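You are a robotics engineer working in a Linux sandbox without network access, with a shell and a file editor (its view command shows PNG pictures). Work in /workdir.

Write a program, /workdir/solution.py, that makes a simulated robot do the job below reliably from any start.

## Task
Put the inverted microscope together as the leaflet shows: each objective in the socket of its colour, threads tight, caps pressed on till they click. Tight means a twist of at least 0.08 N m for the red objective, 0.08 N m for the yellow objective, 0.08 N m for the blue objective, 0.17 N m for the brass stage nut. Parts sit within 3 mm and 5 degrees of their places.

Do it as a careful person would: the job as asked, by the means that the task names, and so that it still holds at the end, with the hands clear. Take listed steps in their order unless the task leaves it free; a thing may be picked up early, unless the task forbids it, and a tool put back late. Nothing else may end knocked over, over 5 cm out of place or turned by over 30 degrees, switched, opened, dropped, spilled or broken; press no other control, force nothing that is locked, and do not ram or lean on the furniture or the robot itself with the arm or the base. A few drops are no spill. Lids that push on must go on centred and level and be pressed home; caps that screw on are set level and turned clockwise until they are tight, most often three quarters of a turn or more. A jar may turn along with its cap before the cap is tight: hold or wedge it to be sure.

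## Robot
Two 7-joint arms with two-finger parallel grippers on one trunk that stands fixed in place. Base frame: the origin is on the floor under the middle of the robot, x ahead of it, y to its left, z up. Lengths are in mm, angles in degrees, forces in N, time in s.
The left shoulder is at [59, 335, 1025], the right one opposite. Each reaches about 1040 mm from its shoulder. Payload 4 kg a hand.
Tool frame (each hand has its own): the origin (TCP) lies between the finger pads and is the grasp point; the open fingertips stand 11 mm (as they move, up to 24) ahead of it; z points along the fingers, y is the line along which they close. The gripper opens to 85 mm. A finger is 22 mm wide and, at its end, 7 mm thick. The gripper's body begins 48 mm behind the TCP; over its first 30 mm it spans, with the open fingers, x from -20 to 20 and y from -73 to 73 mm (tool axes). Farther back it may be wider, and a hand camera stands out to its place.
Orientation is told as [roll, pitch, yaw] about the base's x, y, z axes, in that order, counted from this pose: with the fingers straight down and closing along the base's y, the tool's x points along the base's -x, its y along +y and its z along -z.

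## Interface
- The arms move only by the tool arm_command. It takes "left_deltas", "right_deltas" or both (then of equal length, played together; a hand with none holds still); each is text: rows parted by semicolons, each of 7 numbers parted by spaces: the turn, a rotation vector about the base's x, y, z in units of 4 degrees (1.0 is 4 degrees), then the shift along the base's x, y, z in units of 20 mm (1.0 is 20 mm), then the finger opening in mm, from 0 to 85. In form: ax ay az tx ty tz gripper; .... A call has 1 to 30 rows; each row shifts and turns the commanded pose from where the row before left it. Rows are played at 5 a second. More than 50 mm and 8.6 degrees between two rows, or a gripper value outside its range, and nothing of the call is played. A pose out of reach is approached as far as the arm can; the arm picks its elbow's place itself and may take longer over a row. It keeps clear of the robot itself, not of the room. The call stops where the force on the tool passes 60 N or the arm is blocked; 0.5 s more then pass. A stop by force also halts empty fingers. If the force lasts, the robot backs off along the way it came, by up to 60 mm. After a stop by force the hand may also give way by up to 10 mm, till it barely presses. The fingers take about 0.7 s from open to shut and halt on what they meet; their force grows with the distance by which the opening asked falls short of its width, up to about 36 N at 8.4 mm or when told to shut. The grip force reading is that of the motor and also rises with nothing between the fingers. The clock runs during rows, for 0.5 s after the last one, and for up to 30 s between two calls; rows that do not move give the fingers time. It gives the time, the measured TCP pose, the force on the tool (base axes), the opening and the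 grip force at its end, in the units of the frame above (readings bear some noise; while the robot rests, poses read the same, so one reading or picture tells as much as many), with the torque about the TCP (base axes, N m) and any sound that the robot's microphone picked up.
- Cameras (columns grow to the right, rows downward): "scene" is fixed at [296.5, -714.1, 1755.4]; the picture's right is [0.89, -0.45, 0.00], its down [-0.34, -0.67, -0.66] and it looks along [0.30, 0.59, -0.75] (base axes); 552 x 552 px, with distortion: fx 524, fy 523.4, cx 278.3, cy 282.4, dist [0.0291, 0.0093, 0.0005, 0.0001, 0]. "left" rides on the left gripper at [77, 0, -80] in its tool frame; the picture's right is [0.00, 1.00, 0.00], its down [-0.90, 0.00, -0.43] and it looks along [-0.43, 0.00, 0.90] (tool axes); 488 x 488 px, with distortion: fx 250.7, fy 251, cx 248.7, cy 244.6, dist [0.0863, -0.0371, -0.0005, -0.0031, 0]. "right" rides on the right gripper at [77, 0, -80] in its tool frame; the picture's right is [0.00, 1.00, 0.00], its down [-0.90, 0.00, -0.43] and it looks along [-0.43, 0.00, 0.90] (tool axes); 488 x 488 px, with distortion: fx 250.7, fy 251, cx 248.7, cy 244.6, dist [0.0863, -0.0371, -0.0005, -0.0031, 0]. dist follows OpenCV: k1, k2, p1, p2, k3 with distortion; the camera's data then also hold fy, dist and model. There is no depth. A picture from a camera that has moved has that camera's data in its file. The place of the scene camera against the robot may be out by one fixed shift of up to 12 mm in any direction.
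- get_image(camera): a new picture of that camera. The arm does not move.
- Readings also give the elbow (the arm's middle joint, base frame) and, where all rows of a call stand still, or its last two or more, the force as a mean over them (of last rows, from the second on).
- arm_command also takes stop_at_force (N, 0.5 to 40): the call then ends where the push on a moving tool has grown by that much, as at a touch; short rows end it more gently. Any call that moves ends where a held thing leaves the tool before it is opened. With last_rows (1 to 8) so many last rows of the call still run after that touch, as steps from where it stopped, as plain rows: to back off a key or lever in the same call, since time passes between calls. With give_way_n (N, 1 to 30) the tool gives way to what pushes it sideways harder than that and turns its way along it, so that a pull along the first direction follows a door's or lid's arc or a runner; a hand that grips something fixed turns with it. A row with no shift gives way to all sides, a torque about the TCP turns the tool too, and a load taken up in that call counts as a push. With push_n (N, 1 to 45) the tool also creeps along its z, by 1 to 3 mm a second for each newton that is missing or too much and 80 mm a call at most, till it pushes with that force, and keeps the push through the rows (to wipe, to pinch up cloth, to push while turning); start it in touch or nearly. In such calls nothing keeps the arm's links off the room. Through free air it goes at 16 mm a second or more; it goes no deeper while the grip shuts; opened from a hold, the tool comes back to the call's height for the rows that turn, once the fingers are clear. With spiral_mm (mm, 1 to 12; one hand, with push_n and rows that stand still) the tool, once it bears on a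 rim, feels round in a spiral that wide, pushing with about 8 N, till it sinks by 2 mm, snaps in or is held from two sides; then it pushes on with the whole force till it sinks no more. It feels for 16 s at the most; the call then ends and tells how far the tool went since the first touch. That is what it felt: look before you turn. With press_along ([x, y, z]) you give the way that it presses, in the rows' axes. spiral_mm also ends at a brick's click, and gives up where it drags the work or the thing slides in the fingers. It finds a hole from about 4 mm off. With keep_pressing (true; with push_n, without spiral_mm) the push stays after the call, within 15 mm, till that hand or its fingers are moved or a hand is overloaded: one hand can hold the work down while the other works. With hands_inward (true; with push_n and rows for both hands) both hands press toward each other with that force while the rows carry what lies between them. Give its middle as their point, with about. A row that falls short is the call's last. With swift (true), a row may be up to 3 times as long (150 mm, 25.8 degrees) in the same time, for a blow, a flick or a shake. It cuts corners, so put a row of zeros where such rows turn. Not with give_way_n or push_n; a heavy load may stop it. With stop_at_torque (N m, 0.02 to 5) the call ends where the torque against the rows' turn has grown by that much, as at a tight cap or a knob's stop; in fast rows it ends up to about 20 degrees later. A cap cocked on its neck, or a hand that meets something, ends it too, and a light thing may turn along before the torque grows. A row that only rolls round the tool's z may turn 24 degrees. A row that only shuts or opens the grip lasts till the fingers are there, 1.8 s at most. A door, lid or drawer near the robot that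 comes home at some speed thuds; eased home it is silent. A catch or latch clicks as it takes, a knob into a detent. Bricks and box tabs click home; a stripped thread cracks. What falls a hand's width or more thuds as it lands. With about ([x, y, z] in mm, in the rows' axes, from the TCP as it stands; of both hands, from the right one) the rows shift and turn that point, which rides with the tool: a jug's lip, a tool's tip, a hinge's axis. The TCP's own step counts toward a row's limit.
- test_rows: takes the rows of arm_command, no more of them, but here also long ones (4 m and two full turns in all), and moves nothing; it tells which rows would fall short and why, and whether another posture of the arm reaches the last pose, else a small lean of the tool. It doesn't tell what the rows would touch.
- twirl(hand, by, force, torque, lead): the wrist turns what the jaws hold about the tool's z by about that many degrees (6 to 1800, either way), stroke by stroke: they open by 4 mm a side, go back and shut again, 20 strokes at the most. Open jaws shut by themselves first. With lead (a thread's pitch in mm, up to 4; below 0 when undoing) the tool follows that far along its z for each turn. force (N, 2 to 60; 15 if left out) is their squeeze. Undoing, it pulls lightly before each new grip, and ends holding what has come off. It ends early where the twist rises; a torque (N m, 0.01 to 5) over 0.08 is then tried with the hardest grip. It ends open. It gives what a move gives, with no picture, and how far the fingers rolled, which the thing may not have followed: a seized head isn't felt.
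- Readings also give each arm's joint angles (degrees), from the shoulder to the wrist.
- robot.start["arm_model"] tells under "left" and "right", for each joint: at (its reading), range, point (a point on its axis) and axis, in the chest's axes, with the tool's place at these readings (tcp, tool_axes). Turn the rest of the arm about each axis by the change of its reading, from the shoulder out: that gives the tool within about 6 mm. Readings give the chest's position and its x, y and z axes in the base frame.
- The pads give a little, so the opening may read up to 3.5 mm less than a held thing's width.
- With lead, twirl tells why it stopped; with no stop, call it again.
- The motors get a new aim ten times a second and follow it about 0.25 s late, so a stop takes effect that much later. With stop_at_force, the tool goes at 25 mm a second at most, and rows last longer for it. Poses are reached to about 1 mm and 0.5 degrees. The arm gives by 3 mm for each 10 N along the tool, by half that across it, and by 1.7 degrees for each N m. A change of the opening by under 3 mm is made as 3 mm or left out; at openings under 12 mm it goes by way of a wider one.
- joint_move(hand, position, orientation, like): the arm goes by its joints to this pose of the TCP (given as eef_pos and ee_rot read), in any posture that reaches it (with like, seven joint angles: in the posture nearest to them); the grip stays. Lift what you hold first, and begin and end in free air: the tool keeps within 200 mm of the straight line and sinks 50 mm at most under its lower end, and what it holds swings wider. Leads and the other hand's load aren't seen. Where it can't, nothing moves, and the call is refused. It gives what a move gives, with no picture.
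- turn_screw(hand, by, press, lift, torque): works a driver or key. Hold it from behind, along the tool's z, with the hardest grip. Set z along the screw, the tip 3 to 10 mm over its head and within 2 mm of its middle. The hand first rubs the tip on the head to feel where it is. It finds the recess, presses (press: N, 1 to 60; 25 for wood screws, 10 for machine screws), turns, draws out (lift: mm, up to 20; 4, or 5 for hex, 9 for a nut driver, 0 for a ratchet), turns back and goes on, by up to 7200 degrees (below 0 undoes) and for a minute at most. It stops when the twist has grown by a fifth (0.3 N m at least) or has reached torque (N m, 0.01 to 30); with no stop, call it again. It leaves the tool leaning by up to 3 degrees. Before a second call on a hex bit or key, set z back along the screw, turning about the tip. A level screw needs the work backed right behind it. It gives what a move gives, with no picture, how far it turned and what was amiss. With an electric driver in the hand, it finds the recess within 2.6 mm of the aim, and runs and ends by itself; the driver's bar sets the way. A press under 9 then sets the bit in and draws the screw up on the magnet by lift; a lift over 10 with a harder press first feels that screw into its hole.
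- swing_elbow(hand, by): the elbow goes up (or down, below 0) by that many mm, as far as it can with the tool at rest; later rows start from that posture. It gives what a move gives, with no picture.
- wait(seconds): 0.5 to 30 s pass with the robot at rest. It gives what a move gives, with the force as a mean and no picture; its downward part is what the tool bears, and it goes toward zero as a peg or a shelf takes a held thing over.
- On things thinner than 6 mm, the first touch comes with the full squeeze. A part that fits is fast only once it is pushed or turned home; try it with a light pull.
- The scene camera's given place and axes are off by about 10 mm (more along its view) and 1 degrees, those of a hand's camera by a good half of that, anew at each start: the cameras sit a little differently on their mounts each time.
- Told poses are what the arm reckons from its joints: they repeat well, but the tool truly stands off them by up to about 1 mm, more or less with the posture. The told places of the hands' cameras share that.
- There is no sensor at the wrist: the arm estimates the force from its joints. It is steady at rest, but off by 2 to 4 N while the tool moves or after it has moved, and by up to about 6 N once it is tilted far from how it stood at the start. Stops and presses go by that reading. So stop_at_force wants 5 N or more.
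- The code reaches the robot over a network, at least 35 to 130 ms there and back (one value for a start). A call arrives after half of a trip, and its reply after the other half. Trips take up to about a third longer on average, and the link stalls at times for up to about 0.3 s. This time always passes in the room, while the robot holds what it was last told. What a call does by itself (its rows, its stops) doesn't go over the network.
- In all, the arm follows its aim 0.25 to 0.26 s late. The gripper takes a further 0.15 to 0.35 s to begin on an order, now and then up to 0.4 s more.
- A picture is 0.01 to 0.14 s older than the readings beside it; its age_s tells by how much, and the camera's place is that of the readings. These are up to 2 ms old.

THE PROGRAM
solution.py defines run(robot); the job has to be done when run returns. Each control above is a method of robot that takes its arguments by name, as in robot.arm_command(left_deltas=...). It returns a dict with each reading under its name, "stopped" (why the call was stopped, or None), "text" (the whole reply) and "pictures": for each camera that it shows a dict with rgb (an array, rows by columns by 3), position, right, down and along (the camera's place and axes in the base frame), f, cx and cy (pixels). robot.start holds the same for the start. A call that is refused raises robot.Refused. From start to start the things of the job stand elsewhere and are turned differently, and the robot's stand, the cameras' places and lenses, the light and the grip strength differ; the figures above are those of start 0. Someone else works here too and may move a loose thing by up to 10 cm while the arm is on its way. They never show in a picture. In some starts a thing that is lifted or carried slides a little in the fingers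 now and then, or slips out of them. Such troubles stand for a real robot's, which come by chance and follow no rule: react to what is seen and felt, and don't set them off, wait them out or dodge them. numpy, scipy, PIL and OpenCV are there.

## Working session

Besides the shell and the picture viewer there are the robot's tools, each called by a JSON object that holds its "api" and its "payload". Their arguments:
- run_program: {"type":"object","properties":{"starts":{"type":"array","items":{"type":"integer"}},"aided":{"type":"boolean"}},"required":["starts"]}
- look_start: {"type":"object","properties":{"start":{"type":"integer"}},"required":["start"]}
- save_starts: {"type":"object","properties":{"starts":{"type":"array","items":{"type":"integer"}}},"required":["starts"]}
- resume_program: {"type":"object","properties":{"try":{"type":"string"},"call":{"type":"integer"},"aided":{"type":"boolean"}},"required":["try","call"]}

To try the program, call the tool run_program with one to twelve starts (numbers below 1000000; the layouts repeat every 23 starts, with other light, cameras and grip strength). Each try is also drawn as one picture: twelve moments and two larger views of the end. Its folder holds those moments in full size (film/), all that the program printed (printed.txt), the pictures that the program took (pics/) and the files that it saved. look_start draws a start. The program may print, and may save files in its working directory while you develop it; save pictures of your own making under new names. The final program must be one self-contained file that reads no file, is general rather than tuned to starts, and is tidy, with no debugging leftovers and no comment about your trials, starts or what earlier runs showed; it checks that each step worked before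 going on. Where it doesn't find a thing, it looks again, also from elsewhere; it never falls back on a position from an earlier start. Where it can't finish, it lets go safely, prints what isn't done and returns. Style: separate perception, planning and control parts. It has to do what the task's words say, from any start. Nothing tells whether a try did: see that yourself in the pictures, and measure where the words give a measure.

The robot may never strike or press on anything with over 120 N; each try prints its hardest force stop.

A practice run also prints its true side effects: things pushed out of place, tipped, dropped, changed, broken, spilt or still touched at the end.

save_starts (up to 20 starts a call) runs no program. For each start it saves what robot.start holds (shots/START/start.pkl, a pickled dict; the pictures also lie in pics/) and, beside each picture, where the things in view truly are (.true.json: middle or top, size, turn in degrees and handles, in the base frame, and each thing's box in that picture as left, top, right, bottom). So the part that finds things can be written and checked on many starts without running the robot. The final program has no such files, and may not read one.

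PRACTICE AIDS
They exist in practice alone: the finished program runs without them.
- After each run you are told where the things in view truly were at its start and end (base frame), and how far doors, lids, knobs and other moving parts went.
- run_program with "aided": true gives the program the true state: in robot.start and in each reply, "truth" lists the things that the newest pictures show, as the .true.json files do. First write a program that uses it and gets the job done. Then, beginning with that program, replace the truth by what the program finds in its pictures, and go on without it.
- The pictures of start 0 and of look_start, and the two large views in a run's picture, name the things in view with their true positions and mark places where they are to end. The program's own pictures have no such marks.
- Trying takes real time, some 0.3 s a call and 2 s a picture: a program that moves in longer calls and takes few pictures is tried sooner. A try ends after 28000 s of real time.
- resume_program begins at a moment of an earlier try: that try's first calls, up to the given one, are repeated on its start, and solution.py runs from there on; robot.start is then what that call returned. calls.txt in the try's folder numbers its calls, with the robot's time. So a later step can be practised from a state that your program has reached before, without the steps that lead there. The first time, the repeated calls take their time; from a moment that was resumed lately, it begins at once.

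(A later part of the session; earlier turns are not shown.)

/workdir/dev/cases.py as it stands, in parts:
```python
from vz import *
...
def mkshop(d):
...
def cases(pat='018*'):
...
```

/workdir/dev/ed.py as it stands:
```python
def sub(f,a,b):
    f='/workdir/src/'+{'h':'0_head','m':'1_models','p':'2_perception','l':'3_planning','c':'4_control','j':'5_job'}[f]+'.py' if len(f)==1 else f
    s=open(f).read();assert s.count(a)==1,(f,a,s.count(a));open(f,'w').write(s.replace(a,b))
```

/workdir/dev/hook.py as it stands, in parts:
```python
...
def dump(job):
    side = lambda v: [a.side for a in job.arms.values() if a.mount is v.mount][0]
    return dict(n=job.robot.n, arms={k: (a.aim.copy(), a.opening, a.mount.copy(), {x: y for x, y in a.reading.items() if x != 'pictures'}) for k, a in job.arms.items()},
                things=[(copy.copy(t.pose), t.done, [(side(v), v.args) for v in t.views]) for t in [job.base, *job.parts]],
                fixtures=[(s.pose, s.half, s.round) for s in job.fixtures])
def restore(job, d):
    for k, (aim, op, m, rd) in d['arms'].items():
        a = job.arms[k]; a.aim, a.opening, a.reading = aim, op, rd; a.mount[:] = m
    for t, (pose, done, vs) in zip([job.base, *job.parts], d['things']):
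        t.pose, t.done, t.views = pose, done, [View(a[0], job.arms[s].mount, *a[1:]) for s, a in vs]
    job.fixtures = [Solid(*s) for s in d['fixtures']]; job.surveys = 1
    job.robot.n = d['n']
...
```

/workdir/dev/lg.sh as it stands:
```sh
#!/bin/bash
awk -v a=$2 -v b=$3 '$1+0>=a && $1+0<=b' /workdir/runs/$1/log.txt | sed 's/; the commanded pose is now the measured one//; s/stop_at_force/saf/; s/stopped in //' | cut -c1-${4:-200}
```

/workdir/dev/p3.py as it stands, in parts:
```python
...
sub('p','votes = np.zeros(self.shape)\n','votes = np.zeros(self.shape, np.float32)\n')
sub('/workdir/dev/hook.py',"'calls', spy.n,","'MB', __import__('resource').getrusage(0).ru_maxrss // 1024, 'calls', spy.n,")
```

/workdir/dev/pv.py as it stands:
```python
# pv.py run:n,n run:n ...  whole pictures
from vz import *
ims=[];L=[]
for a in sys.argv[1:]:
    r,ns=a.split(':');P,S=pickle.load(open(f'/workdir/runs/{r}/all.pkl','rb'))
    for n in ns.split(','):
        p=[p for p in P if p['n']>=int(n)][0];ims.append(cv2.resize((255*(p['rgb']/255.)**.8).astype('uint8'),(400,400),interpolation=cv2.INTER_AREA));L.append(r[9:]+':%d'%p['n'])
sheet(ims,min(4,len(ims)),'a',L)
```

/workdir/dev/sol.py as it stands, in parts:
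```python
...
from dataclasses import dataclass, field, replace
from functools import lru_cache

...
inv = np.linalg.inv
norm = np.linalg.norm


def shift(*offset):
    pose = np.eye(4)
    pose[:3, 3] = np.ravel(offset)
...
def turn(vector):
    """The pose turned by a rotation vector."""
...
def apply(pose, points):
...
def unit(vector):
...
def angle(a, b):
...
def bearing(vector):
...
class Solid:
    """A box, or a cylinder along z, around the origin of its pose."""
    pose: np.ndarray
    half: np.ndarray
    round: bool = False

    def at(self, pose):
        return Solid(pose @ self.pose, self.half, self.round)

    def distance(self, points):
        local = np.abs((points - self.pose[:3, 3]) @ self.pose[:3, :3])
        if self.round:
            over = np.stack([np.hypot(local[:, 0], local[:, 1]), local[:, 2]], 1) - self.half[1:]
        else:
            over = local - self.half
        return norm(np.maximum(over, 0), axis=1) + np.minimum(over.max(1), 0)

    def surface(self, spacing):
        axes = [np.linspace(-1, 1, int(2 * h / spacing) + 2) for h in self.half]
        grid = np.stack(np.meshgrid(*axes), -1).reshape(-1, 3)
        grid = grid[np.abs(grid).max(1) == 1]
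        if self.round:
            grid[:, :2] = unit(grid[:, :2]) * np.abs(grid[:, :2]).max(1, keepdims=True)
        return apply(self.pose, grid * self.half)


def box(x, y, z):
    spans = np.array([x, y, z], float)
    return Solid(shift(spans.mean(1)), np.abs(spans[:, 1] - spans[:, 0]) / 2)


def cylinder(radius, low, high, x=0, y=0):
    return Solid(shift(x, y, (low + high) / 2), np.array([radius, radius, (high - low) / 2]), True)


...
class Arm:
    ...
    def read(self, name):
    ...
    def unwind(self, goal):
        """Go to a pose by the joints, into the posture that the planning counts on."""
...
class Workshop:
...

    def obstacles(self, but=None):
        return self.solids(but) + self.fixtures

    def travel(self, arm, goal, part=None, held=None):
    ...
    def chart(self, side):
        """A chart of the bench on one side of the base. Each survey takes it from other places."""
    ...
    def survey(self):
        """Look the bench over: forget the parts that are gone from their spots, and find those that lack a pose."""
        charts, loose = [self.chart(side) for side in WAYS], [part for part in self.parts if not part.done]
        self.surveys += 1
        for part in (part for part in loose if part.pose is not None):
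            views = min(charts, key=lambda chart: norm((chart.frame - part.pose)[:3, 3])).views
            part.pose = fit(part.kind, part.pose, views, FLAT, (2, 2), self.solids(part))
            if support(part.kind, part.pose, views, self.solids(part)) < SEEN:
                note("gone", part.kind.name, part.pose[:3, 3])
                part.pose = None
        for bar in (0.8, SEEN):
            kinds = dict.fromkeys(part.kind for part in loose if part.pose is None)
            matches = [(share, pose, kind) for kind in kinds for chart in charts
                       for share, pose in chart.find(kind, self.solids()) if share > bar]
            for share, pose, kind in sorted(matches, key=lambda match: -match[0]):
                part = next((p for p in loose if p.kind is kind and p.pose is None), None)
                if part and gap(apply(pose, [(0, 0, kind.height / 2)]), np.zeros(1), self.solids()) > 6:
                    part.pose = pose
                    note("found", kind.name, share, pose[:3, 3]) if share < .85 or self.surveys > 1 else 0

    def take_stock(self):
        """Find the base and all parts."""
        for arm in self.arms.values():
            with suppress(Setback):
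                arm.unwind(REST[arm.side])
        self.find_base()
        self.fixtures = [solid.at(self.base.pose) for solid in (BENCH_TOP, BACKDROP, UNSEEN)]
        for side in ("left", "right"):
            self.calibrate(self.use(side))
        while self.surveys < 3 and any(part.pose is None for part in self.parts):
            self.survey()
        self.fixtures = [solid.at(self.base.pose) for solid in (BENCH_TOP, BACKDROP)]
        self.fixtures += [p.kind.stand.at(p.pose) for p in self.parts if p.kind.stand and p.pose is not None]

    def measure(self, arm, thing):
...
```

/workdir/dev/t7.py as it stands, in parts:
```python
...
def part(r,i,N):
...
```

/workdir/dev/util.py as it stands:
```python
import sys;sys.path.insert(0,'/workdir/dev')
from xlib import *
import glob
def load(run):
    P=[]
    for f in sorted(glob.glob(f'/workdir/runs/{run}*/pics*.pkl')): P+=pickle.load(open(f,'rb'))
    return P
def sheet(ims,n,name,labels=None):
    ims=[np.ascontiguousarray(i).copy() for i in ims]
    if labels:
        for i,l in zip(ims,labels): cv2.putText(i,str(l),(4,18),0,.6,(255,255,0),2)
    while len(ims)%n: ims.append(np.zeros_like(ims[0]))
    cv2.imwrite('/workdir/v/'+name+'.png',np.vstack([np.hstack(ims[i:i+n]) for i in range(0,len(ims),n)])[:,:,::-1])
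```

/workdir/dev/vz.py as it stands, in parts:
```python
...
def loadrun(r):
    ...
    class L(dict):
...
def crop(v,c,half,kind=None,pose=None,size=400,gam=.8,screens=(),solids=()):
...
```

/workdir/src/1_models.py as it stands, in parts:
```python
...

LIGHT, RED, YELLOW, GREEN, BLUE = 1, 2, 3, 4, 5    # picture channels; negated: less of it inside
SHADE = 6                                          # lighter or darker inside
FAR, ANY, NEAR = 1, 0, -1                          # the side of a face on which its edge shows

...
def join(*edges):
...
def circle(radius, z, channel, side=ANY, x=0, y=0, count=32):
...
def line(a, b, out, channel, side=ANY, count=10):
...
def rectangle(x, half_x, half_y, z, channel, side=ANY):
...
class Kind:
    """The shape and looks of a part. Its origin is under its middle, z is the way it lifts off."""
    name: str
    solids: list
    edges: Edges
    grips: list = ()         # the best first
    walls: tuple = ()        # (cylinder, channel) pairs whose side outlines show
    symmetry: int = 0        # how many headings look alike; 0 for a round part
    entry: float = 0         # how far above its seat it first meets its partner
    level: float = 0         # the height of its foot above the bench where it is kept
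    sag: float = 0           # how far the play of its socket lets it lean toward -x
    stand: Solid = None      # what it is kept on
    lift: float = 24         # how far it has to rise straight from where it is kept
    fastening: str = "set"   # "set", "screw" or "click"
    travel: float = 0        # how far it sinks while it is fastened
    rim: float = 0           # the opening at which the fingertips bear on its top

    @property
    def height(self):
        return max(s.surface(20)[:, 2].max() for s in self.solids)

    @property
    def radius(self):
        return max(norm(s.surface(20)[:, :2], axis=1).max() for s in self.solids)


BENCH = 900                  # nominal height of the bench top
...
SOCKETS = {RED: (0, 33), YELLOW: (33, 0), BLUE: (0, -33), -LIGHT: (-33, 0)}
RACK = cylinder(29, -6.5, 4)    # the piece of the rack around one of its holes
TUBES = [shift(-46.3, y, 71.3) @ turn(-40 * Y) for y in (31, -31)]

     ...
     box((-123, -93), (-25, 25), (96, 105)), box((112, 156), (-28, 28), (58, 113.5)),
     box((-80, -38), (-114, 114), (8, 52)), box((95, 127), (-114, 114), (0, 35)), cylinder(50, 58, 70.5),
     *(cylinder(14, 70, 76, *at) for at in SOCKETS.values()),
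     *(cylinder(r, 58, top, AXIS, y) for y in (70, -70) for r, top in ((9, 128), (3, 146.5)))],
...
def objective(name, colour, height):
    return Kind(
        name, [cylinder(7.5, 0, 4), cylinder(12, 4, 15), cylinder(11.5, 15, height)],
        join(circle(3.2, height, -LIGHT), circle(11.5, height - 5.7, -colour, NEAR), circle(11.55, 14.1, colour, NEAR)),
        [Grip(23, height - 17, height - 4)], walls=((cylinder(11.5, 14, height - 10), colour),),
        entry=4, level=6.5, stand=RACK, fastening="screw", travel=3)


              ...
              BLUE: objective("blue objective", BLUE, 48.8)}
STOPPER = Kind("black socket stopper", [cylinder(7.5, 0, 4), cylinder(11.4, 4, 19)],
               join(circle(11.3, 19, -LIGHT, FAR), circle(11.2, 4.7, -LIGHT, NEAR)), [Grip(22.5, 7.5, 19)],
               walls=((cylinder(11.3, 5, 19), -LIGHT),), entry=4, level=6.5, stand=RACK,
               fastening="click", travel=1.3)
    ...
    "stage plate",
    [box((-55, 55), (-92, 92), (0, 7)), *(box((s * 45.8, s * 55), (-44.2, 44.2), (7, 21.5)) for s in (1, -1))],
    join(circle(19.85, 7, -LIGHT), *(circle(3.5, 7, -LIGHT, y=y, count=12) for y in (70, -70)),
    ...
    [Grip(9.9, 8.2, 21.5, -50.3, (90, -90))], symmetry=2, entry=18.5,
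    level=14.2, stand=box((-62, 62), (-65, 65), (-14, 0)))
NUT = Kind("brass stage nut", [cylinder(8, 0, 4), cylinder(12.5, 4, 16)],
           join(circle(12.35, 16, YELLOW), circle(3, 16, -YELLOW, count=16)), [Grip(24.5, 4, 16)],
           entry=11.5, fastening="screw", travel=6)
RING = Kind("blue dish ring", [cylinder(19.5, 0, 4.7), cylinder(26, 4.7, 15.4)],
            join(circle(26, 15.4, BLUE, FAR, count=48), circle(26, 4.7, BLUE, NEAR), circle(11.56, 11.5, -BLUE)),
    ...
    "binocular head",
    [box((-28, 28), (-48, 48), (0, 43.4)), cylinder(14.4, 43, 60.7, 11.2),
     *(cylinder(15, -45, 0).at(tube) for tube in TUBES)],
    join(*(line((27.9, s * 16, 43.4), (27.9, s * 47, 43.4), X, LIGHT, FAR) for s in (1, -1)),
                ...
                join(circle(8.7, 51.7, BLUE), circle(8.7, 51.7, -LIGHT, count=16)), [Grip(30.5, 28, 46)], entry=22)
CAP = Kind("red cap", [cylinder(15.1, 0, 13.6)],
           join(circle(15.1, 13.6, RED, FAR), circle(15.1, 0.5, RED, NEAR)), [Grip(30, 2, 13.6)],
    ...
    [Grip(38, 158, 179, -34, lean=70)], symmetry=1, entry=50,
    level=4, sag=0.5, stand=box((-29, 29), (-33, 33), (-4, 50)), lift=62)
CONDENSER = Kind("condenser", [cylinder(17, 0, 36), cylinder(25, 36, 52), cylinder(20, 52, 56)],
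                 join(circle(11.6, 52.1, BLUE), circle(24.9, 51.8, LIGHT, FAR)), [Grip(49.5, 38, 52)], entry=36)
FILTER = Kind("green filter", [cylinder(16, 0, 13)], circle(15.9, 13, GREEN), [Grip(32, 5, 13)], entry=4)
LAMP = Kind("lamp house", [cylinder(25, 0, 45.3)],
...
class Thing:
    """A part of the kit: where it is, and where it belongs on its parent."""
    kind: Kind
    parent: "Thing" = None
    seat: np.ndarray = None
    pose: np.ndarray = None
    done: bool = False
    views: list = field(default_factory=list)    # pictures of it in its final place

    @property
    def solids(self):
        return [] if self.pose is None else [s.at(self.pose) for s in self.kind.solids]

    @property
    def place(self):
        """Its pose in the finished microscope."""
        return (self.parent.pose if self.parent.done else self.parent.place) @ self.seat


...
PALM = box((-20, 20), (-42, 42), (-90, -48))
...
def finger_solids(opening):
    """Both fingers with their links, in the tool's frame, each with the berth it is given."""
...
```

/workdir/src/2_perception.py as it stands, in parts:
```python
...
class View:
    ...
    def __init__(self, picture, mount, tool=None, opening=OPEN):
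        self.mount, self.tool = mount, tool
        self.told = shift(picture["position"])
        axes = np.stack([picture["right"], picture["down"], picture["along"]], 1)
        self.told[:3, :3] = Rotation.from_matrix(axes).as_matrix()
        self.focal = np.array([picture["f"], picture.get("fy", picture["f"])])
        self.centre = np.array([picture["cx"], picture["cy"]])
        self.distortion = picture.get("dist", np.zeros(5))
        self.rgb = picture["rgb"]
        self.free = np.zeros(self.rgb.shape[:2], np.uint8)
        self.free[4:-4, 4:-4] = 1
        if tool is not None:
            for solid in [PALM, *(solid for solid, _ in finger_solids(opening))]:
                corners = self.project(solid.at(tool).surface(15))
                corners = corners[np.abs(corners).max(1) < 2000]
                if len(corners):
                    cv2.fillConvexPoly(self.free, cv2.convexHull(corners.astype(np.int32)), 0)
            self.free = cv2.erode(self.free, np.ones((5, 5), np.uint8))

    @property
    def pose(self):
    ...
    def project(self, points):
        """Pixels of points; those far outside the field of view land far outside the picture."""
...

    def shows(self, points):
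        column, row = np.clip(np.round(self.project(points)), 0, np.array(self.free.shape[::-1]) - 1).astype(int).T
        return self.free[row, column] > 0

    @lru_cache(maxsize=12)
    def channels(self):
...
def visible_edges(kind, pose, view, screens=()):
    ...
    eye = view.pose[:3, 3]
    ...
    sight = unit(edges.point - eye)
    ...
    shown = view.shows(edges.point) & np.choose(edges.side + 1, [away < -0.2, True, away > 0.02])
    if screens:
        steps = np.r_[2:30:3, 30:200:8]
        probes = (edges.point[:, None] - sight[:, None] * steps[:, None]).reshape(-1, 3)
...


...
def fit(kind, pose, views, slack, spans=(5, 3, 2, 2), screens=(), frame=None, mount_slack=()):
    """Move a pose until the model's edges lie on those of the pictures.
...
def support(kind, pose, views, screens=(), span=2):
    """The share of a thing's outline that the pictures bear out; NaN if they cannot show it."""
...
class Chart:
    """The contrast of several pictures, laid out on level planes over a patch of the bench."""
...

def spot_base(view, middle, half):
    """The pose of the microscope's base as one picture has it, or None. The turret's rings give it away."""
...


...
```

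```bash
cd /workdir/dev; cat > a1.py <<'E'
from vz import *
P,S,V=loadrun('018_start8')
for p in P:
    if p['tag'] in('9 survey','4 survey') : print(p['n'],p['cam'],[t['name'][:9] for t in p['truth']])
E
python a1.py; grep -A14 '== 5' ../runs/018_start8/log.txt | sed 's/ F .* q / q /' | cut -c1-200;  grep -A12 '== 16' ../runs/018_start16/log.txt | sed 's/ F .* q / q /' | cut -c1-200; python - <<'E'
import pickle
s=pickle.load(open('/workdir/shots/0/start.pkl','rb'))
print(s['arm_model']['left'])
E
```

```text
152 left ['stage pla', 'blue dish', 'pink cult', 'binocular', 'eyepiece', 'eyepiece', 'lamp pill', 'condenser', 'green fil', 'red objec', 'yellow ob', 'blue obje', 'black soc', 'brass sta', 'brass sta', 'grey eyec']
154 left ['stage pla', 'blue dish', 'pink cult', 'binocular', 'eyepiece', 'eyepiece', 'lamp pill', 'condenser', 'green fil', 'red objec', 'yellow ob', 'blue obje', 'black soc', 'brass sta', 'brass sta', 'grey eyec']
156 left ['stage pla', 'blue dish', 'pink cult', 'binocular', 'eyepiece', 'eyepiece', 'lamp pill', 'condenser', 'green fil', 'red objec', 'yellow ob', 'blue obje', 'black soc', 'brass sta', 'brass sta', 'grey eyec']
158 left ['stage pla', 'blue dish', 'pink cult', 'binocular', 'eyepiece', 'eyepiece', 'lamp pill', 'condenser', 'green fil', 'red objec', 'yellow ob', 'blue obje', 'black soc', 'brass sta', 'brass sta', 'grey eyec']
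204 right []
206 right []
208 right []
210 right []
{'at': [-13.55, 25.74, 37.61, 51.61, -16.06, 106.92, -136.42], 'range': [[-175.0, 175.0], [-126.0, 126.0], [-175.0, 175.0], [2.0, 145.0], [-175.0, 175.0], [-117.0, 117.0], [-175.0, 175.0]], 'point': [[60.0, 330.0, -128.4], [58.7, 335.2, 0.0], [146.1, 362.8, 189.5], [239.5, 380.2, 377.3], [388.7, 513.5, 436.0], [462.3, 583.2, 466.7], [462.2, 583.0, 299.2]], 'axis': [[0.0, 0.0, -1.0], [-0.2343, 0.9722, 0.0], [0.4222, 0.1018, 0.9008], [-0.7201, 0.6413, 0.2651], [0.6938, 0.6593, 0.2897], [-0.6889, 0.7248, 0.0003], [-0.0012, -0.0008, -1.0]], 'slides': [False, False, False, False, False, False, False], 'tcp': [462.0, 582.8, 157.2], 'tool_axes': [[-1.0, 0.0005, 0.0012], [0.0005, 1.0, -0.0008], [-0.0012, -0.0008, -1.0]]}
```

```bash
cd /workdir/dev; ./lg.sh 018_start8 167 184 300 | grep -v picture | sed 's/ F .* q / q /' | cut -c1-150; echo; ./lg.sh 018_start16 350 385 300 | grep -v picture | sed 's/ F .* q / q /' | cut -c1-150; ls ../runs/018_start8/pics | sed -n 150,156p; python pv.py 018_start8:204,206,208,210
```

```text
167 321.9 l 16  [536.4,517.8,988.3] [0.1,10.3,-159.6] q [23,46,87,90,125,-80,-134] 
169 323.5 l 4  [542.2,520.2,952.8] [0.1,10.2,-159.1] q [22,49,85,93,122,-77,-133] 
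170 325.4 l 6 {'saf': 8} [542.1,520.9,928.8] [0.0,10.2,-159.1] q [22,51,84,95,120,-75,-131] 
171 326.8 l 1  [542.7,520.4,928.9] [-0.1,9.7,-159.2] q [22,51,84,94,120,-75,-131] 
173 328.5 l 5  [543.3,521.0,953.5] [-0.1,9.8,-159.2] q [22,50,85,92,122,-78,-133] 
174 335.2 l 30  [591.5,535.8,992.0] [66.5,42.7,-125.3] q [-15,46,52,117,69,-98,-82] 
175 336.0 l 1  [591.7,535.7,992.2] [66.4,42.7,-125.4] q [-15,46,53,117,69,-98,-82] 
177 339.7 l 12  [591.6,535.7,992.3] [66.4,42.7,-125.4] q [-15,46,53,117,69,-98,-82] 
178 342.8 l 12  [620.9,298.8,1212.4] [0.0,20.3,176.4] q [39,34,84,54,132,-97,-153] 
180 345.2 l 11  [590.2,362.6,1154.3] [14.7,14.2,-132.5] q [34,56,126,73,99,-117,-175] 
181 348.5 l 8  [517.3,453.6,988.0] [0.2,9.8,-109.4] q [26,78,128,92,106,-117,-175] 
183 350.2 l 4  [521.5,459.3,953.8] [0.2,9.8,-109.4] q [26,81,127,95,102,-115,-174] 
184 352.2 l 7 {'saf': 8} [521.3,459.5,930.0] [0.2,9.8,-108.9] q [27,83,125,97,101,-114,-175] 

350 665.8 r 12  [703.4,-128.3,1060.3] [0.2,50.1,-90.7] q [0,51,9,44,-57,91,98] 
352 669.8 r 13  [552.5,-59.2,1031.8] [-0.4,59.9,-151.4] q [56,14,34,129,-156,23,153] 
354 674.2 r 18  [574.5,103.8,1059.6] [0.4,50.0,149.4] q [71,52,30,46,-153,-80,93] 
356 680.1 r 24  [762.6,-165.6,1019.1] [0.2,14.8,-165.7] q [3,56,-43,31,-141,-85,169] 
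358 681.6 r 4  [771.1,-162.0,985.4] [0.2,14.8,-165.7] q [2,58,-44,34,-140,-80,168] 
359 683.6 r 7 {'saf': 8} [771.8,-163.0,961.9] [-0.3,15.0,-165.8] q [1,58,-44,38,-140,-77,167] 
360 684.8 r 1  [771.8,-163.2,962.0] [-0.3,15.0,-165.8] q [1,58,-44,38,-140,-77,167] 
362 686.4 r 5  [771.7,-162.6,986.0] [-0.3,15.0,-165.8] q [2,58,-44,34,-140,-80,168] 
363 689.6 r 13  [810.7,-177.7,1025.0] [21.8,26.2,-157.8] q [8,51,-34,45,-126,-68,159] 
365 693.2 r 12  [810.7,-177.7,1024.9] [21.8,26.2,-157.8] q [8,51,-34,45,-126,-68,159] 
366 696.3 r 12  [626.9,-15.6,1205.9] [0.2,25.3,-150.4] q [12,36,-49,38,-144,-87,167] 
368 699.3 r 11  [619.6,-99.9,1137.7] [-17.4,9.5,142.9] q [2,31,-40,57,-157,-77,108] 
370 702.0 r 10  [505.4,-153.2,1141.2] [-0.3,19.9,-157.9] q [-30,21,-75,82,-152,-73,158] 
372 704.2 r 9  [581.8,-178.3,1138.8] [13.7,14.6,-119.6] q [-14,62,-125,71,-91,-117,175] 
373 707.2 r 8  [592.5,-236.2,987.5] [0.1,9.9,-166.2] q [-26,66,-103,81,-105,-99,134] 
375 708.7 r 4  [598.1,-234.1,954.2] [0.2,9.9,-166.1] q [-26,69,-101,83,-102,-96,133] 
376 710.6 r 7 {'saf': 8} [598.3,-234.3,930.3] [0.2,9.9,-166.1] q [-26,71,-101,86,-100,-95,132] 
377 712.0 r 1  [598.3,-234.3,930.3] [0.2,9.9,-166.1] q [-26,71,-101,86,-100,-95,132] 
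379 713.6 r 5  [598.4,-234.3,954.2] [0.2,9.9,-166.1] q [-26,69,-102,83,-102,-96,133] 
380 720.3 r 30  [607.9,-243.9,966.4] [-68.6,6.5,-178.0] q [-43,104,-124,74,-126,-83,153] 
381 722.2 r 7  [609.2,-245.7,968.7] [-81.7,4.6,-178.5] q [-43,111,-127,71,-131,-82,157] 
383 725.7 r 12  [609.2,-245.7,968.8] [-81.6,4.6,-178.5] q [-43,111,-127,71,-131,-83,157] 
384 729.1 r 13  [628.8,-16.2,1205.8] [-0.2,25.0,-151.0] q [8,49,-97,37,-101,-102,157] 
203_left.png
208_left.json
208_left.png
211_left.json
211_left.png
214_left.json
214_left.png
```

View /workdir/v/a.png

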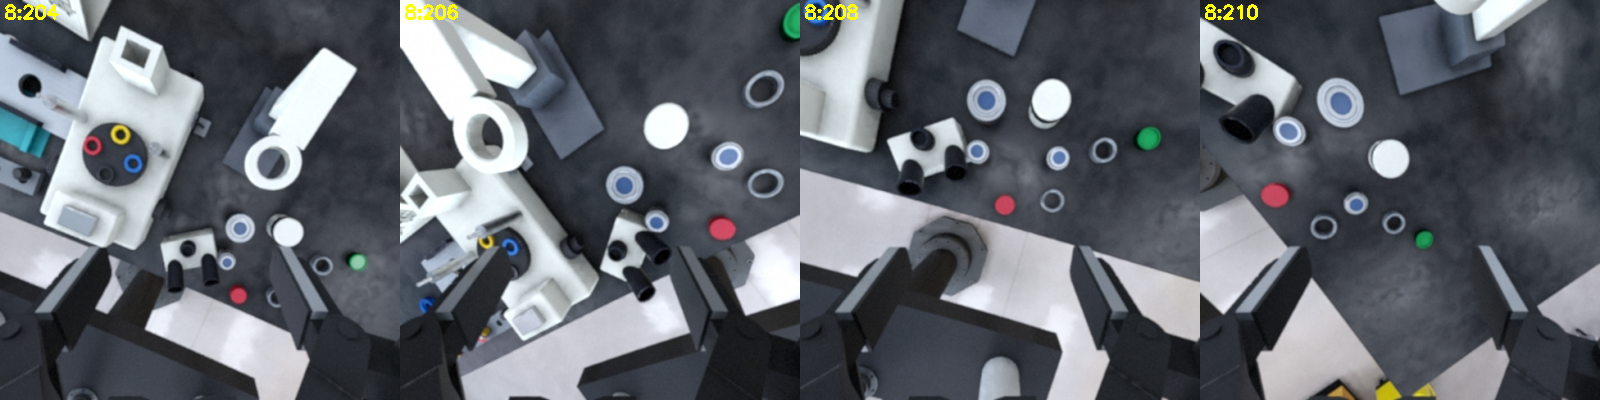

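```bash
cd /workdir
cd dev; cat > p4.py <<'E'
from ed import sub
sub('h','''    round: bool = False

    def at(self, pose):
        return Solid(pose @ self.pose, self.half, self.round)
''','''    round: bool = False
    paint: int = LIGHT

    def at(self, pose):
        return Solid(pose @ self.pose, self.half, self.round, self.paint)
''')
sub('h','''def box(x, y, z):''','''def box(x, y, z, paint=LIGHT):''')
sub('h','''spans[:, 0]) / 2)''','''spans[:, 0]) / 2, False, paint)''')
sub('h','''x=0, y=0):''','''x=0, y=0, paint=LIGHT):''')
sub('h','''/ 2]), True)''','''/ 2]), True, paint)''')
t='''LIGHT, RED, YELLOW, GREEN, BLUE = 1, 2, 3, 4, 5    # picture channels; negated: less of it inside
SHADE = 6                                          # lighter or darker inside
'''
sub('m',t,'')
sub('h','''norm = np.linalg.norm
''','''norm = np.linalg.norm

LIGHT, RED, YELLOW, GREEN, BLUE = 1, 2, 3, 4, 5    # paints and picture channels; negated: a lack of it
DARK, SHADE = -LIGHT, 6                            # SHADE stands for light or dark
''')
s=open('/workdir/src/1_models.py').read().replace('-LIGHT','DARK');open('/workdir/src/1_models.py','w').write(s)
sub('m','''box((-80, -38), (-114, 114), (8, 52)), box((95, 127), (-114, 114), (0, 35)), cylinder(50, 58, 70.5),
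     *(cylinder(14, 70, 76, *at) for at in SOCKETS.values()),''','''box((-80, -38), (-114, 114), (8, 52), DARK), box((95, 127), (-114, 114), (0, 35)),
     cylinder(50, 58, 70.5, paint=DARK), *(cylinder(14, 70, 76, *at, paint) for paint, at in SOCKETS.items()),''')
sub('m','''[cylinder(7.5, 0, 4), cylinder(12, 4, 15), cylinder(11.5, 15, height)],''','''[cylinder(7.5, 0, 4, paint=YELLOW), cylinder(12, 4, 14), cylinder(11.5, 14, height - 6, paint=colour),
               cylinder(7, height - 6, height)],''')
sub('m','''[cylinder(7.5, 0, 4), cylinder(11.4, 4, 19)]''','''[cylinder(7.5, 0, 4, paint=DARK), cylinder(11.4, 4, 19, paint=DARK)]''')
sub('m','(7, 21.5)) for s','(7, 21.5), DARK) for s')
sub('m','[cylinder(8, 0, 4), cylinder(12.5, 4, 16)]','[cylinder(8, 0, 4, paint=YELLOW), cylinder(12.5, 4, 16, paint=YELLOW)]')
sub('m','[cylinder(19.5, 0, 4.7), cylinder(26, 4.7, 15.4)]','[cylinder(19.5, 0, 4.7, paint=BLUE), cylinder(26, 4.7, 15.4, paint=BLUE)]')
sub('m','cylinder(14.4, 43, 60.7, 11.2)','cylinder(14.4, 43, 60.7, 11.2, paint=DARK)')
sub('m','cylinder(15, -45, 0).at','cylinder(15, -45, 0, paint=DARK).at')
sub('m','cylinder(15.1, 0, 13.6)','cylinder(15.1, 0, 13.6, paint=RED)')
sub('m','cylinder(16, 0, 13)','cylinder(16, 0, 13, paint=GREEN)')
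sub('/workdir/dev/hook.py','(s.pose, s.half, s.round)','(s.pose, s.half, s.round, s.paint)')
E
python p4.py; ./mk.sh >/dev/null; cat > a1.py <<'E'
from cases import *
P,S,V=loadrun('017_start8');shop=mkshop(S[0])
def ortho(v,F,z,hx,hy,k=2.5):
    g=np.stack(np.meshgrid(np.arange(-hx,hx,1/k),np.arange(-hy,hy,1/k)),-1)
    px=v.project(apply(F,np.c_[g.reshape(-1,2),np.full(g.size//2,z)])).reshape(g.shape).astype('float32')
    im=(255*(cv2.remap(v.rgb,px,None,cv2.INTER_CUBIC)/255.)**.7).astype('uint8')
    for x in range(-hx,hx,10):
        for y in range(-hy,hy,10): cv2.circle(im,(int((x+hx)*k),int((y+hy)*k)),2 if x%50==0 and y%50==0 else 0,(255,0,0),-1)
    return im
a,b=shop.parts[0].pose[:3,3],shop.parts[3].pose[:3,3]
F=shift((a+b)/2)@turn((bearing(b-a)-90)*Z)
def best(c,after):
    vs=[V[p['n']] for p in P if p['n']>after and p['cam']!='scene']
    vs=[v for v in vs if v.shows(c+np.array([[60,60,0],[-60,60,0],[60,-60,0],[-60,-60,0]])).all()]
    return min(vs,key=lambda v:angle(v.pose[:3,3]-c,Z))
ims=[ortho(best(F[:3,3],0),F,4,50,120)]
P,S,V=loadrun('017_start12');shop=mkshop(S[0])
F=shop.parts[4].pose;ims.append(ortho(best(F[:3,3],390),F,0,80,120))
F=shop.parts[15].pose;v=best(F[:3,3],574);ims+=[ortho(v,F,0,120,120),ortho(v,F,50,50,120)]
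cv2.imwrite('../v/a.png',np.hstack(ims)[:,:,::-1])
E
python a1.py
```

```text
(no output)
```

View /workdir/v/a.png

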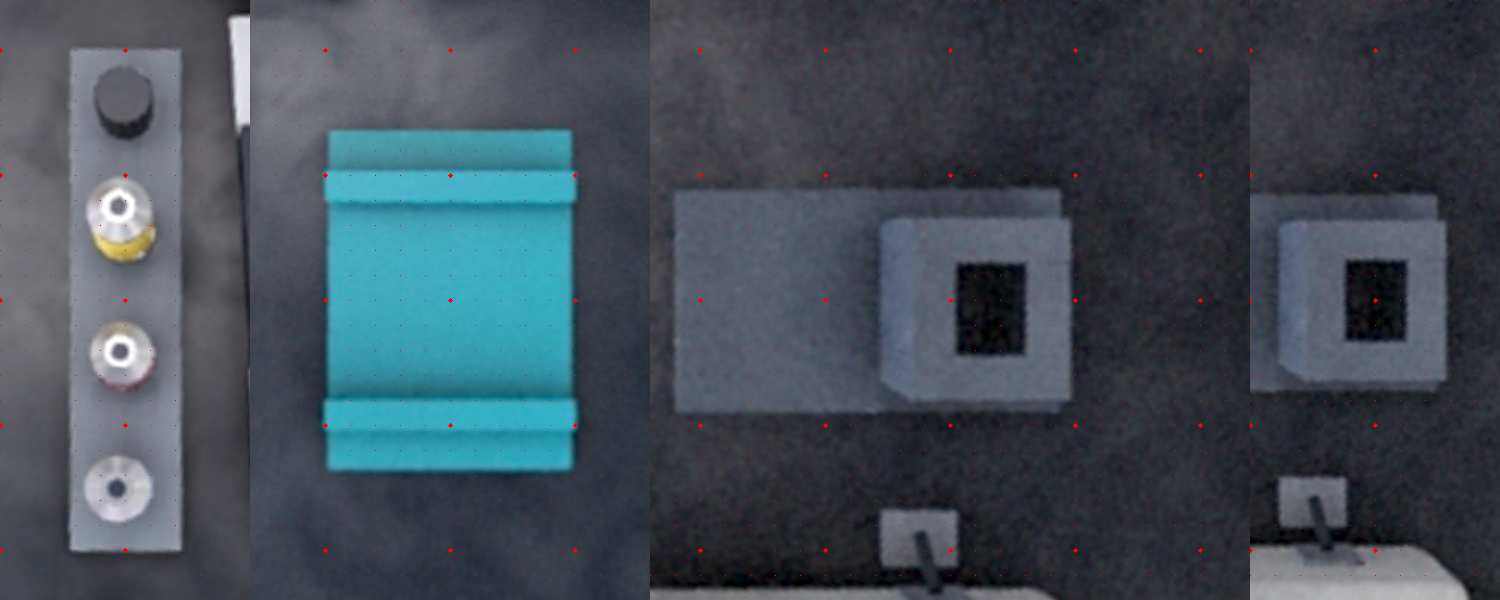

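```bash
cd /workdir/dev; cat > p5.py <<'E'
from ed import sub
sub('m','''    stand: Solid = None      # what it is kept on''','''    stand: tuple = ()        # the solids of what it is kept on''')
sub('m','''RACK = cylinder(29, -6.5, 4)    # the piece of the rack around one of its holes
''','''RACK = box((-100, 100), (-22, 22), (-6.5, 4))    # around the middle of the four feet that stand in it
''')
sub('m','entry=4, level=6.5, stand=RACK, fastening="screw"','entry=4, level=6.5, fastening="screw"')
sub('m','''entry=4, level=6.5, stand=RACK,
               fastening''','''entry=4, level=6.5, fastening''')
sub('m','stand=box((-62, 62), (-65, 65), (-14, 0)))','''stand=(box((-50, 50), (-68, 68), (-14, -10), BLUE),
                       *(box((-50, 50), (s * 39, s * 51), (-10, 0), BLUE) for s in (1, -1))))''')
sub('m','stand=box((-29, 29), (-33, 33), (-4, 50)),','stand=(box((-29, 29), (-33, 33), (0, 50)), box((-110, 44), (-44, 44), (-4, 0))),')
sub('m','''    pose: np.ndarray = None
    done''','''    pose: np.ndarray = None
    home: np.ndarray = None                      # where it was last found standing as it is kept
    done''')
sub('j','''    def obstacles(self, but=None):
        return self.solids(but) + self.fixtures
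''','''    def stands(self):
        """The rack, the rest and the holder, placed by the parts that were found in them."""
        kept = [part for part in self.parts if part.home is not None]
        stands = [solid.at(part.home) for part in kept for solid in part.kind.stand]
        feet = [part.home[:3, 3] for part in kept if part.kind.level == STOPPER.level]
        if feet:
            stands.append(RACK.at(shift(np.mean(feet, 0)) @ turn(bearing(feet[-1] - feet[0]) * Z)))
        return stands

    def obstacles(self, but=None):
        return self.solids(but) + self.stands() + self.fixtures
''')
sub('j','''        self.fixtures += [p.kind.stand.at(p.pose) for p in self.parts if p.kind.stand and p.pose is not None]
''','')
sub('j','''                    part.pose = pose
''','''                    part.pose = part.home = pose
''')
sub('/workdir/dev/hook.py',"                fixtures=","                homes=[t.home for t in job.parts], fixtures=")
sub('/workdir/dev/hook.py',"    job.fixtures = [Solid(*s) for s in d['fixtures']];","    for t, h in zip(job.parts, d.get('homes', [])): t.home = h\n    job.fixtures = [Solid(*s) for s in d['fixtures'][:2]];")
sub('h','''    def surface(self, spacing):''','''    def normals(self, points):
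        return unit(np.stack([self.distance(points + e) - self.distance(points - e) for e in 0.1 * np.eye(3)], 1))

    def surface(self, spacing):''')
sub('m','''        return max(norm(s.surface(20)[:, :2], axis=1).max() for s in self.solids)
''','''        return norm(self.skin[0][:, :2], axis=1).max()

    @cached_property
    def middle(self):
        """Its centre of gravity, roughly."""
        return np.average([s.pose[:3, 3] for s in self.solids], 0, [s.half.prod() for s in self.solids])

    @cached_property
    def skin(self):
        """Points spread over its outside, with their normals and paints."""
        spacing = np.sqrt(sum(s.half @ np.roll(s.half, 1) for s in self.solids)) / 5
        patches = []
        for solid in self.solids:
            points = solid.surface(spacing)
            above = points + solid.normals(points)
            points = points[np.min([other.distance(above) for other in self.solids], 0) > 0]
            patches.append((points, solid.normals(points), np.full(len(points), solid.paint)))
        return [np.concatenate(column) for column in zip(*patches)]
''')
sub('m','''        return max(s.surface(20)[:, 2].max() for s in self.solids)''','''        return self.skin[0][:, 2].max()''')
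sub('h','import lru_cache','import cached_property, lru_cache')
sub('m','''    symmetry: int = 0 ''','''    marks: tuple = ()        # edges of hollows, which tell which way up it lies
    symmetry: int = 0 ''')
sub('p','''            for solid in [PALM, *(solid for solid, _ in finger_solids(opening))]:
                corners = self.project(solid.at(tool).surface(15))
                corners = corners[np.abs(corners).max(1) < 2000]
                if len(corners):
                    cv2.fillConvexPoly(self.free, cv2.convexHull(corners.astype(np.int32)), 0)
            self.free = cv2.erode(self.free, np.ones((5, 5), np.uint8))
''','''            self.free[self.covered([PALM.at(tool), *(solid.at(tool) for solid, _ in finger_solids(opening))])] = 0
''')
sub('p','''    def shows(self, points):
        column, row = np.clip(np.round(self.project(points)), 0, np.array(self.free.shape[::-1]) - 1).astype(int).T
        return self.free[row, column] > 0
''','''    def cells(self, points):
        """The rows and columns of points, drawn in to the picture's border."""
        return tuple(np.clip(np.round(self.project(points)[:, ::-1]), 0, np.array(self.free.shape) - 1).astype(int).T)

    def shows(self, points):
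        return self.free[self.cells(points)] > 0

    def covered(self, solids):
        """The pixels that solids take up, with a narrow margin."""
        mask = np.zeros_like(self.free)
        for solid in solids:
            corners = self.project(solid.surface(solid.half.max() / 3))
            corners = corners[np.abs(corners).max(1) < 2000]
            if len(corners):
                cv2.fillConvexPoly(mask, cv2.convexHull(corners.astype(np.int32)), 1)
        return cv2.dilate(mask, np.ones((5, 5), np.uint8)) > 0
''')
sub('p','''def spot_base(''','''def all_round(kind):
    """A part with the outlines of all its solids, as it may show them after a fall."""
    edges = list(kind.marks)
    for solid in kind.solids:
        x, y, z = solid.half
        if solid.round:
            own = [circle(x, end, SHADE) for end in (z, -z)]
        else:
            own = [rectangle(0, x, y, end, SHADE) for end in (z, -z)]
            own += [line((i, j, -z), (i, j, z), unit(np.array([i, j, 0])), SHADE) for i in (x, -x) for j in (y, -y)]
        edges.append(join(*own).at(solid.pose))
    return replace(kind, edges=join(*edges), walls=[(solid, SHADE) for solid in kind.solids if solid.round])


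class Search:
    """Looks for a part in any pose, by laying its painted skin over the blotches of several pictures."""

    def __init__(self, kind, views, known):
        self.kind, self.views, self.known = kind, views, known
        self.random = np.random.default_rng(0)
        self.paints, self.paint_of = np.unique(kind.skin[2], return_inverse=True)
        self.girth = np.median(np.ptp(kind.skin[0], axis=0))
        self.likeness = [np.stack([self.looks_like(view, paint) for paint in self.paints]) for view in views]

    def scale(self, view):
        """Pixels for each mm on the bench."""
        return view.focal[0] / (view.pose[2, 3] - BENCH)

    def looks_like(self, view, paint):
        """From 1 to -1, whether each pixel has a paint; neither where it is hidden or a known thing explains it."""
        light = cv2.GaussianBlur(view.channels()[LIGHT], (0, 0), 1)
        if abs(paint) == LIGHT:
            level = np.log(light) * int(paint)
            ground = cv2.morphologyEx(cv2.GaussianBlur(level, (0, 0), 3), cv2.MORPH_OPEN,
                                      np.ones((int(1.6 * self.girth * self.scale(view)),) * 2, np.uint8))
            amount = (level - ground) / (0.3 if paint == LIGHT else 0.08)
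        else:
            amount = view.channels()[paint] / light / 0.4
        explained = view.covered([s for s in self.known if paint in (s.paint, LIGHT)])
        return np.minimum(np.clip(3 * (amount - 1), -1, 1), 1 - explained) * view.free

    def seeds(self, chart, count):
        """The places where the pictures agree on most of the part's main paint."""
        points = np.vstack([chart.points(z).reshape(*chart.shape, 3)[::3, ::3].reshape(-1, 3) for z in range(10, 90, 12)])
        main, total = np.bincount(self.paint_of, 1 + (self.kind.skin[2] > LIGHT)).argmax(), np.zeros(len(points))
        for view, likeness in zip(self.views, self.likeness):
            blotches = cv2.GaussianBlur(likeness[main], (0, 0), self.girth * self.scale(view) / 4)
            total += blotches[view.cells(points)]
        for _ in range(count):
            seed = points[total.argmax()]
            total[norm(points[:, :2] - seed[:2], axis=1) < self.girth] = -np.inf
            yield seed

    def overlap(self, middles, turns):
        """For each of many poses, how well the skin that faces the cameras lies on its paints."""
        points, normals = ((vectors @ turns.as_matrix().transpose(0, 2, 1)).reshape(-1, 3)
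                           for vectors in (self.kind.skin[0] - self.kind.middle, self.kind.skin[1]))
        points += np.repeat(middles, len(self.paint_of), axis=0)
        paints, agreed, weights = np.tile(self.paint_of, len(middles)), 0, 0
        for view, likeness in zip(self.views, self.likeness):
            facing = np.clip((unit(view.pose[:3, 3] - points) * normals).sum(1) + 0.1, 0, 0.5)
            agreed, weights = agreed + facing * likeness[(paints, *view.cells(points))], weights + facing
        sunk = np.maximum(BENCH - 2 - points[:, 2].reshape(len(middles), -1).min(1), 0)
        return agreed.reshape(len(middles), -1).sum(1) / weights.reshape(len(middles), -1).sum(1) - sunk / 30

    def climb(self, seed, count):
        """Poses near a seed that overlap well: the best of many, each then bettered by ever smaller random steps."""
        middles = seed + self.random.normal(0, self.girth / 8, (1500, 3))
        turns = Rotation.random(len(middles), self.random)
        kept = np.argsort(-self.overlap(middles, turns))[:count]
        for step in np.geomspace(0.3, 0.02, 14):
            kept = np.repeat(kept, 16)
            steps = self.random.normal(0, step, (len(kept), 6)) * (np.arange(len(kept)) % 16 > 0)[:, None]
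            middles = middles[kept] + steps[:, :3] * self.girth / 3
            turns = Rotation.from_rotvec(steps[:, 3:]) * turns[kept]
            kept = np.arange(count) * 16 + self.overlap(middles, turns).reshape(count, 16).argmax(1)
        return [shift(middles[i]) @ turn(turns[i].as_rotvec(degrees=True)) @ shift(-self.kind.middle) for i in kept]

    def best(self, seed, count):
        """The likeliest pose near a seed by paints and outlines together, as (merit, pose)."""
        model, middle, rated = all_round(self.kind), shift(self.kind.middle), []
        for pose in self.climb(seed, count):
            screens = [solid.at(pose) for solid in self.kind.solids]
            pose = fit(model, pose, self.views, (3, 3, 3, 9, 9, 9), (3, 2, 2), frame=pose @ middle)
            overlap = self.overlap(apply(pose, [self.kind.middle]), Rotation.from_matrix([pose[:3, :3]]))[0]
            rated.append(((overlap + np.nan_to_num(support(model, pose, self.views, self.known))) / 2, pose, overlap))
        return max(rated, key=lambda r: r[0])


def spot_base(''')
sub('p','''            screens = [solid.at(pose) for solid in self.kind.solids]
''','')
sub('m','''    symmetry: int = 0 ''','''    opaque: bool = False     # whether its own solids are taken to hide some of its edges
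    symmetry: int = 0 ''')
sub('p','''for solid in kind.solids if solid.round])''','''for solid in kind.solids if solid.round],
                   opaque=True)''')
sub('p','''    if screens:
        steps''','''    middle = apply(pose, kind.middle)
    ray = middle + np.outer(np.arange(0, 201, 25), unit(eye - middle))
    screens = [solid for solid in screens if solid.distance(ray).min() < kind.radius + kind.height]
    screens += [solid.at(pose) for solid in kind.solids if kind.opaque]
    if screens:
        steps''')
E
python p5.py; ./mk.sh > /dev/null; cat > f1.py <<'E'
from cases import *
ims=[];L=[]
pat=sys.argv[1];only=[int(a) for a in sys.argv[2:]]
for r,i,S,sv,cv,_ in cases(pat):
    if only and i not in only: continue
    d=S['true',i];t=d['true'];d.setdefault('homes',[x[0] for x in S[0]['things'][1:]]);shop=mkshop(d);p=shop.parts[i];K=p.kind;p.pose=None
    known=shop.solids()+shop.stands()+shop.fixtures[1:2]
    way=1 if sv[0].p['cam']=='left' else -1
    ch=Chart(sv,shop.base.pose@shift(10,340*way,0),(260,270));t0=time.time()
    s=Search(K,sv,known);c=[s.best(x,3) for x in s.seeds(ch,4)];t1=time.time()
    mid=(K.skin[0].max(0)+K.skin[0].min(0))/2;err=lambda pose:norm(apply(pose,mid)-t['centre'])
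    o=' '.join('%.2f@%d'%(x[0],err(x[1])) for x in c)
    b=min(c,key=lambda x:err(x[1]))
    m,pose,ov=Search(K,cv,known).best(apply(b[1],K.middle) if err(b[1])<25 else np.array(t['centre']),16)
    print(r,i,o,'| close %.2f ov %.2f err %.1f tilt %d/%d'%(m,ov,err(pose),angle(pose[:3,2],Z),t['tilt']),'%.0f+%.0fs'%(t1-t0,time.time()-t1),flush=True)
    ims.append(crop(cv[1%len(cv)],t['centre'],max(t['size'])*.7+8,all_round(K),pose,size=200));L.append('%s:%d'%(r,i))
sheet(ims,8,'a',L)
E
python f1.py '018*'
```

```text
1 0 0.69@132 0.55@328 0.47@210 0.63@349 | close 0.35 ov 0.40 err 8.2 tilt 34/180 4+1s
1 1 0.34@294 0.22@283 0.54@6 0.00@368 | close 0.72 ov 0.69 err 5.7 tilt 43/92 3+1s
1 2 0.43@3 0.39@8 0.23@248 0.18@291 | close 0.48 ov 0.23 err 0.6 tilt 90/91 4+3s
1 3 0.42@8 0.23@25 0.14@121 0.17@275 | close 0.58 ov 0.43 err 1.5 tilt 88/91 5+3s
1 4 0.41@313 0.30@43 0.28@19 0.33@261 | close 0.70 ov 0.66 err 1.1 tilt 9/10 5+3sTraceback (most recent call last):
  File "/workdir/dev/f1.py", line 14, in <module>
    m,pose,ov=Search(K,cv,known).best(apply(b[1],K.middle) if err(b[1])<25 else np.array(t['centre']),16)
              ~~~~~~~~~~~~~~~~~~~~~~~^^^^^^^^^^^^^^^^^^^^^^^^^^^^^^^^^^^^^^^^^^^^^^^^^^^^^^^^^^^^^^^^^^^^
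  File "/workdir/dev/sol.py", line 747, in best
    for pose in self.climb(seed, count):
                ~~~~~~~~~~^^^^^^^^^^^^^
  File "/workdir/dev/sol.py", line 735, in climb
    kept = np.argsort(-self.overlap(middles, turns))[:count]
                       ~~~~~~~~~~~~^^^^^^^^^^^^^^^^
  File "/workdir/dev/sol.py", line 729, in overlap
    return agreed.reshape(len(middles), -1).sum(1) / weights.reshape(len(middles), -1).sum(1) - sunk / 30
           ^^^^^^^^^^^^^^
AttributeError: 'int' object has no attribute 'reshape'
```

View /workdir/v/a.png

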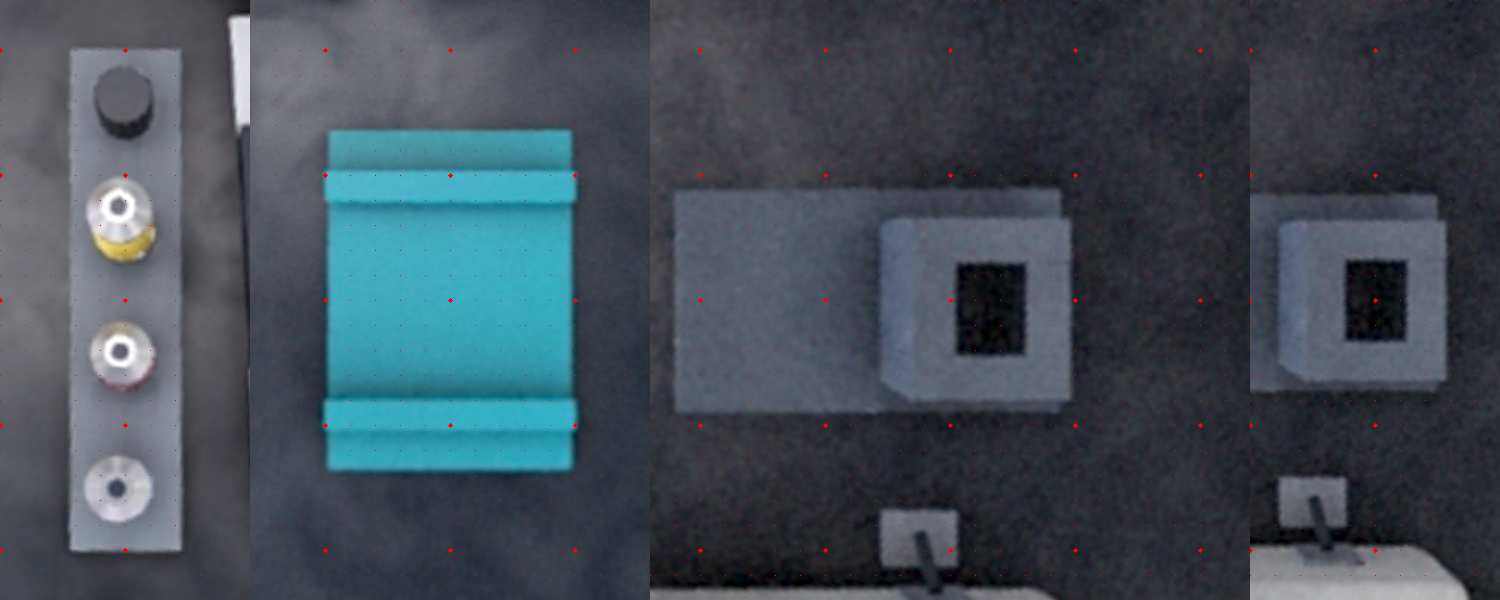

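```bash
cd /workdir/dev; sed -i 's/    if only and i not in only: continue/    if only and i not in only or not cv: continue/' f1.py; cat > f2.py <<'E'
from cases import *
ims=[];L=[]
for r,i,S,sv,cv,_ in cases(sys.argv[1]):
    if '%s:%d'%(r,i) not in sys.argv[2:]: continue
    d=S['true',i];t=d['true'];d.setdefault('homes',[x[0] for x in S[0]['things'][1:]]);shop=mkshop(d);p=shop.parts[i];K=p.kind;p.pose=None
    known=shop.solids()+shop.stands()+shop.fixtures[1:2]
    s=Search(K,[sv[2]]+cv[:3],known)
    for v,l in zip(s.views,s.likeness):
        h=max(t['size'])*.7+12;a=crop(v,t['centre'],h,size=170)
        v.p=dict(rgb=np.dstack([(l[k%len(l)]*127+128).astype('uint8') for k in range(3)]));ims+=[a,crop(v,t['centre'],h,size=170,gam=1)]
sheet(ims,8,'a')
E
python f2.py '018*' 1:0 1:1 1:2 16:0 16:10 16:13 16:9
```

```text
(no output)
```

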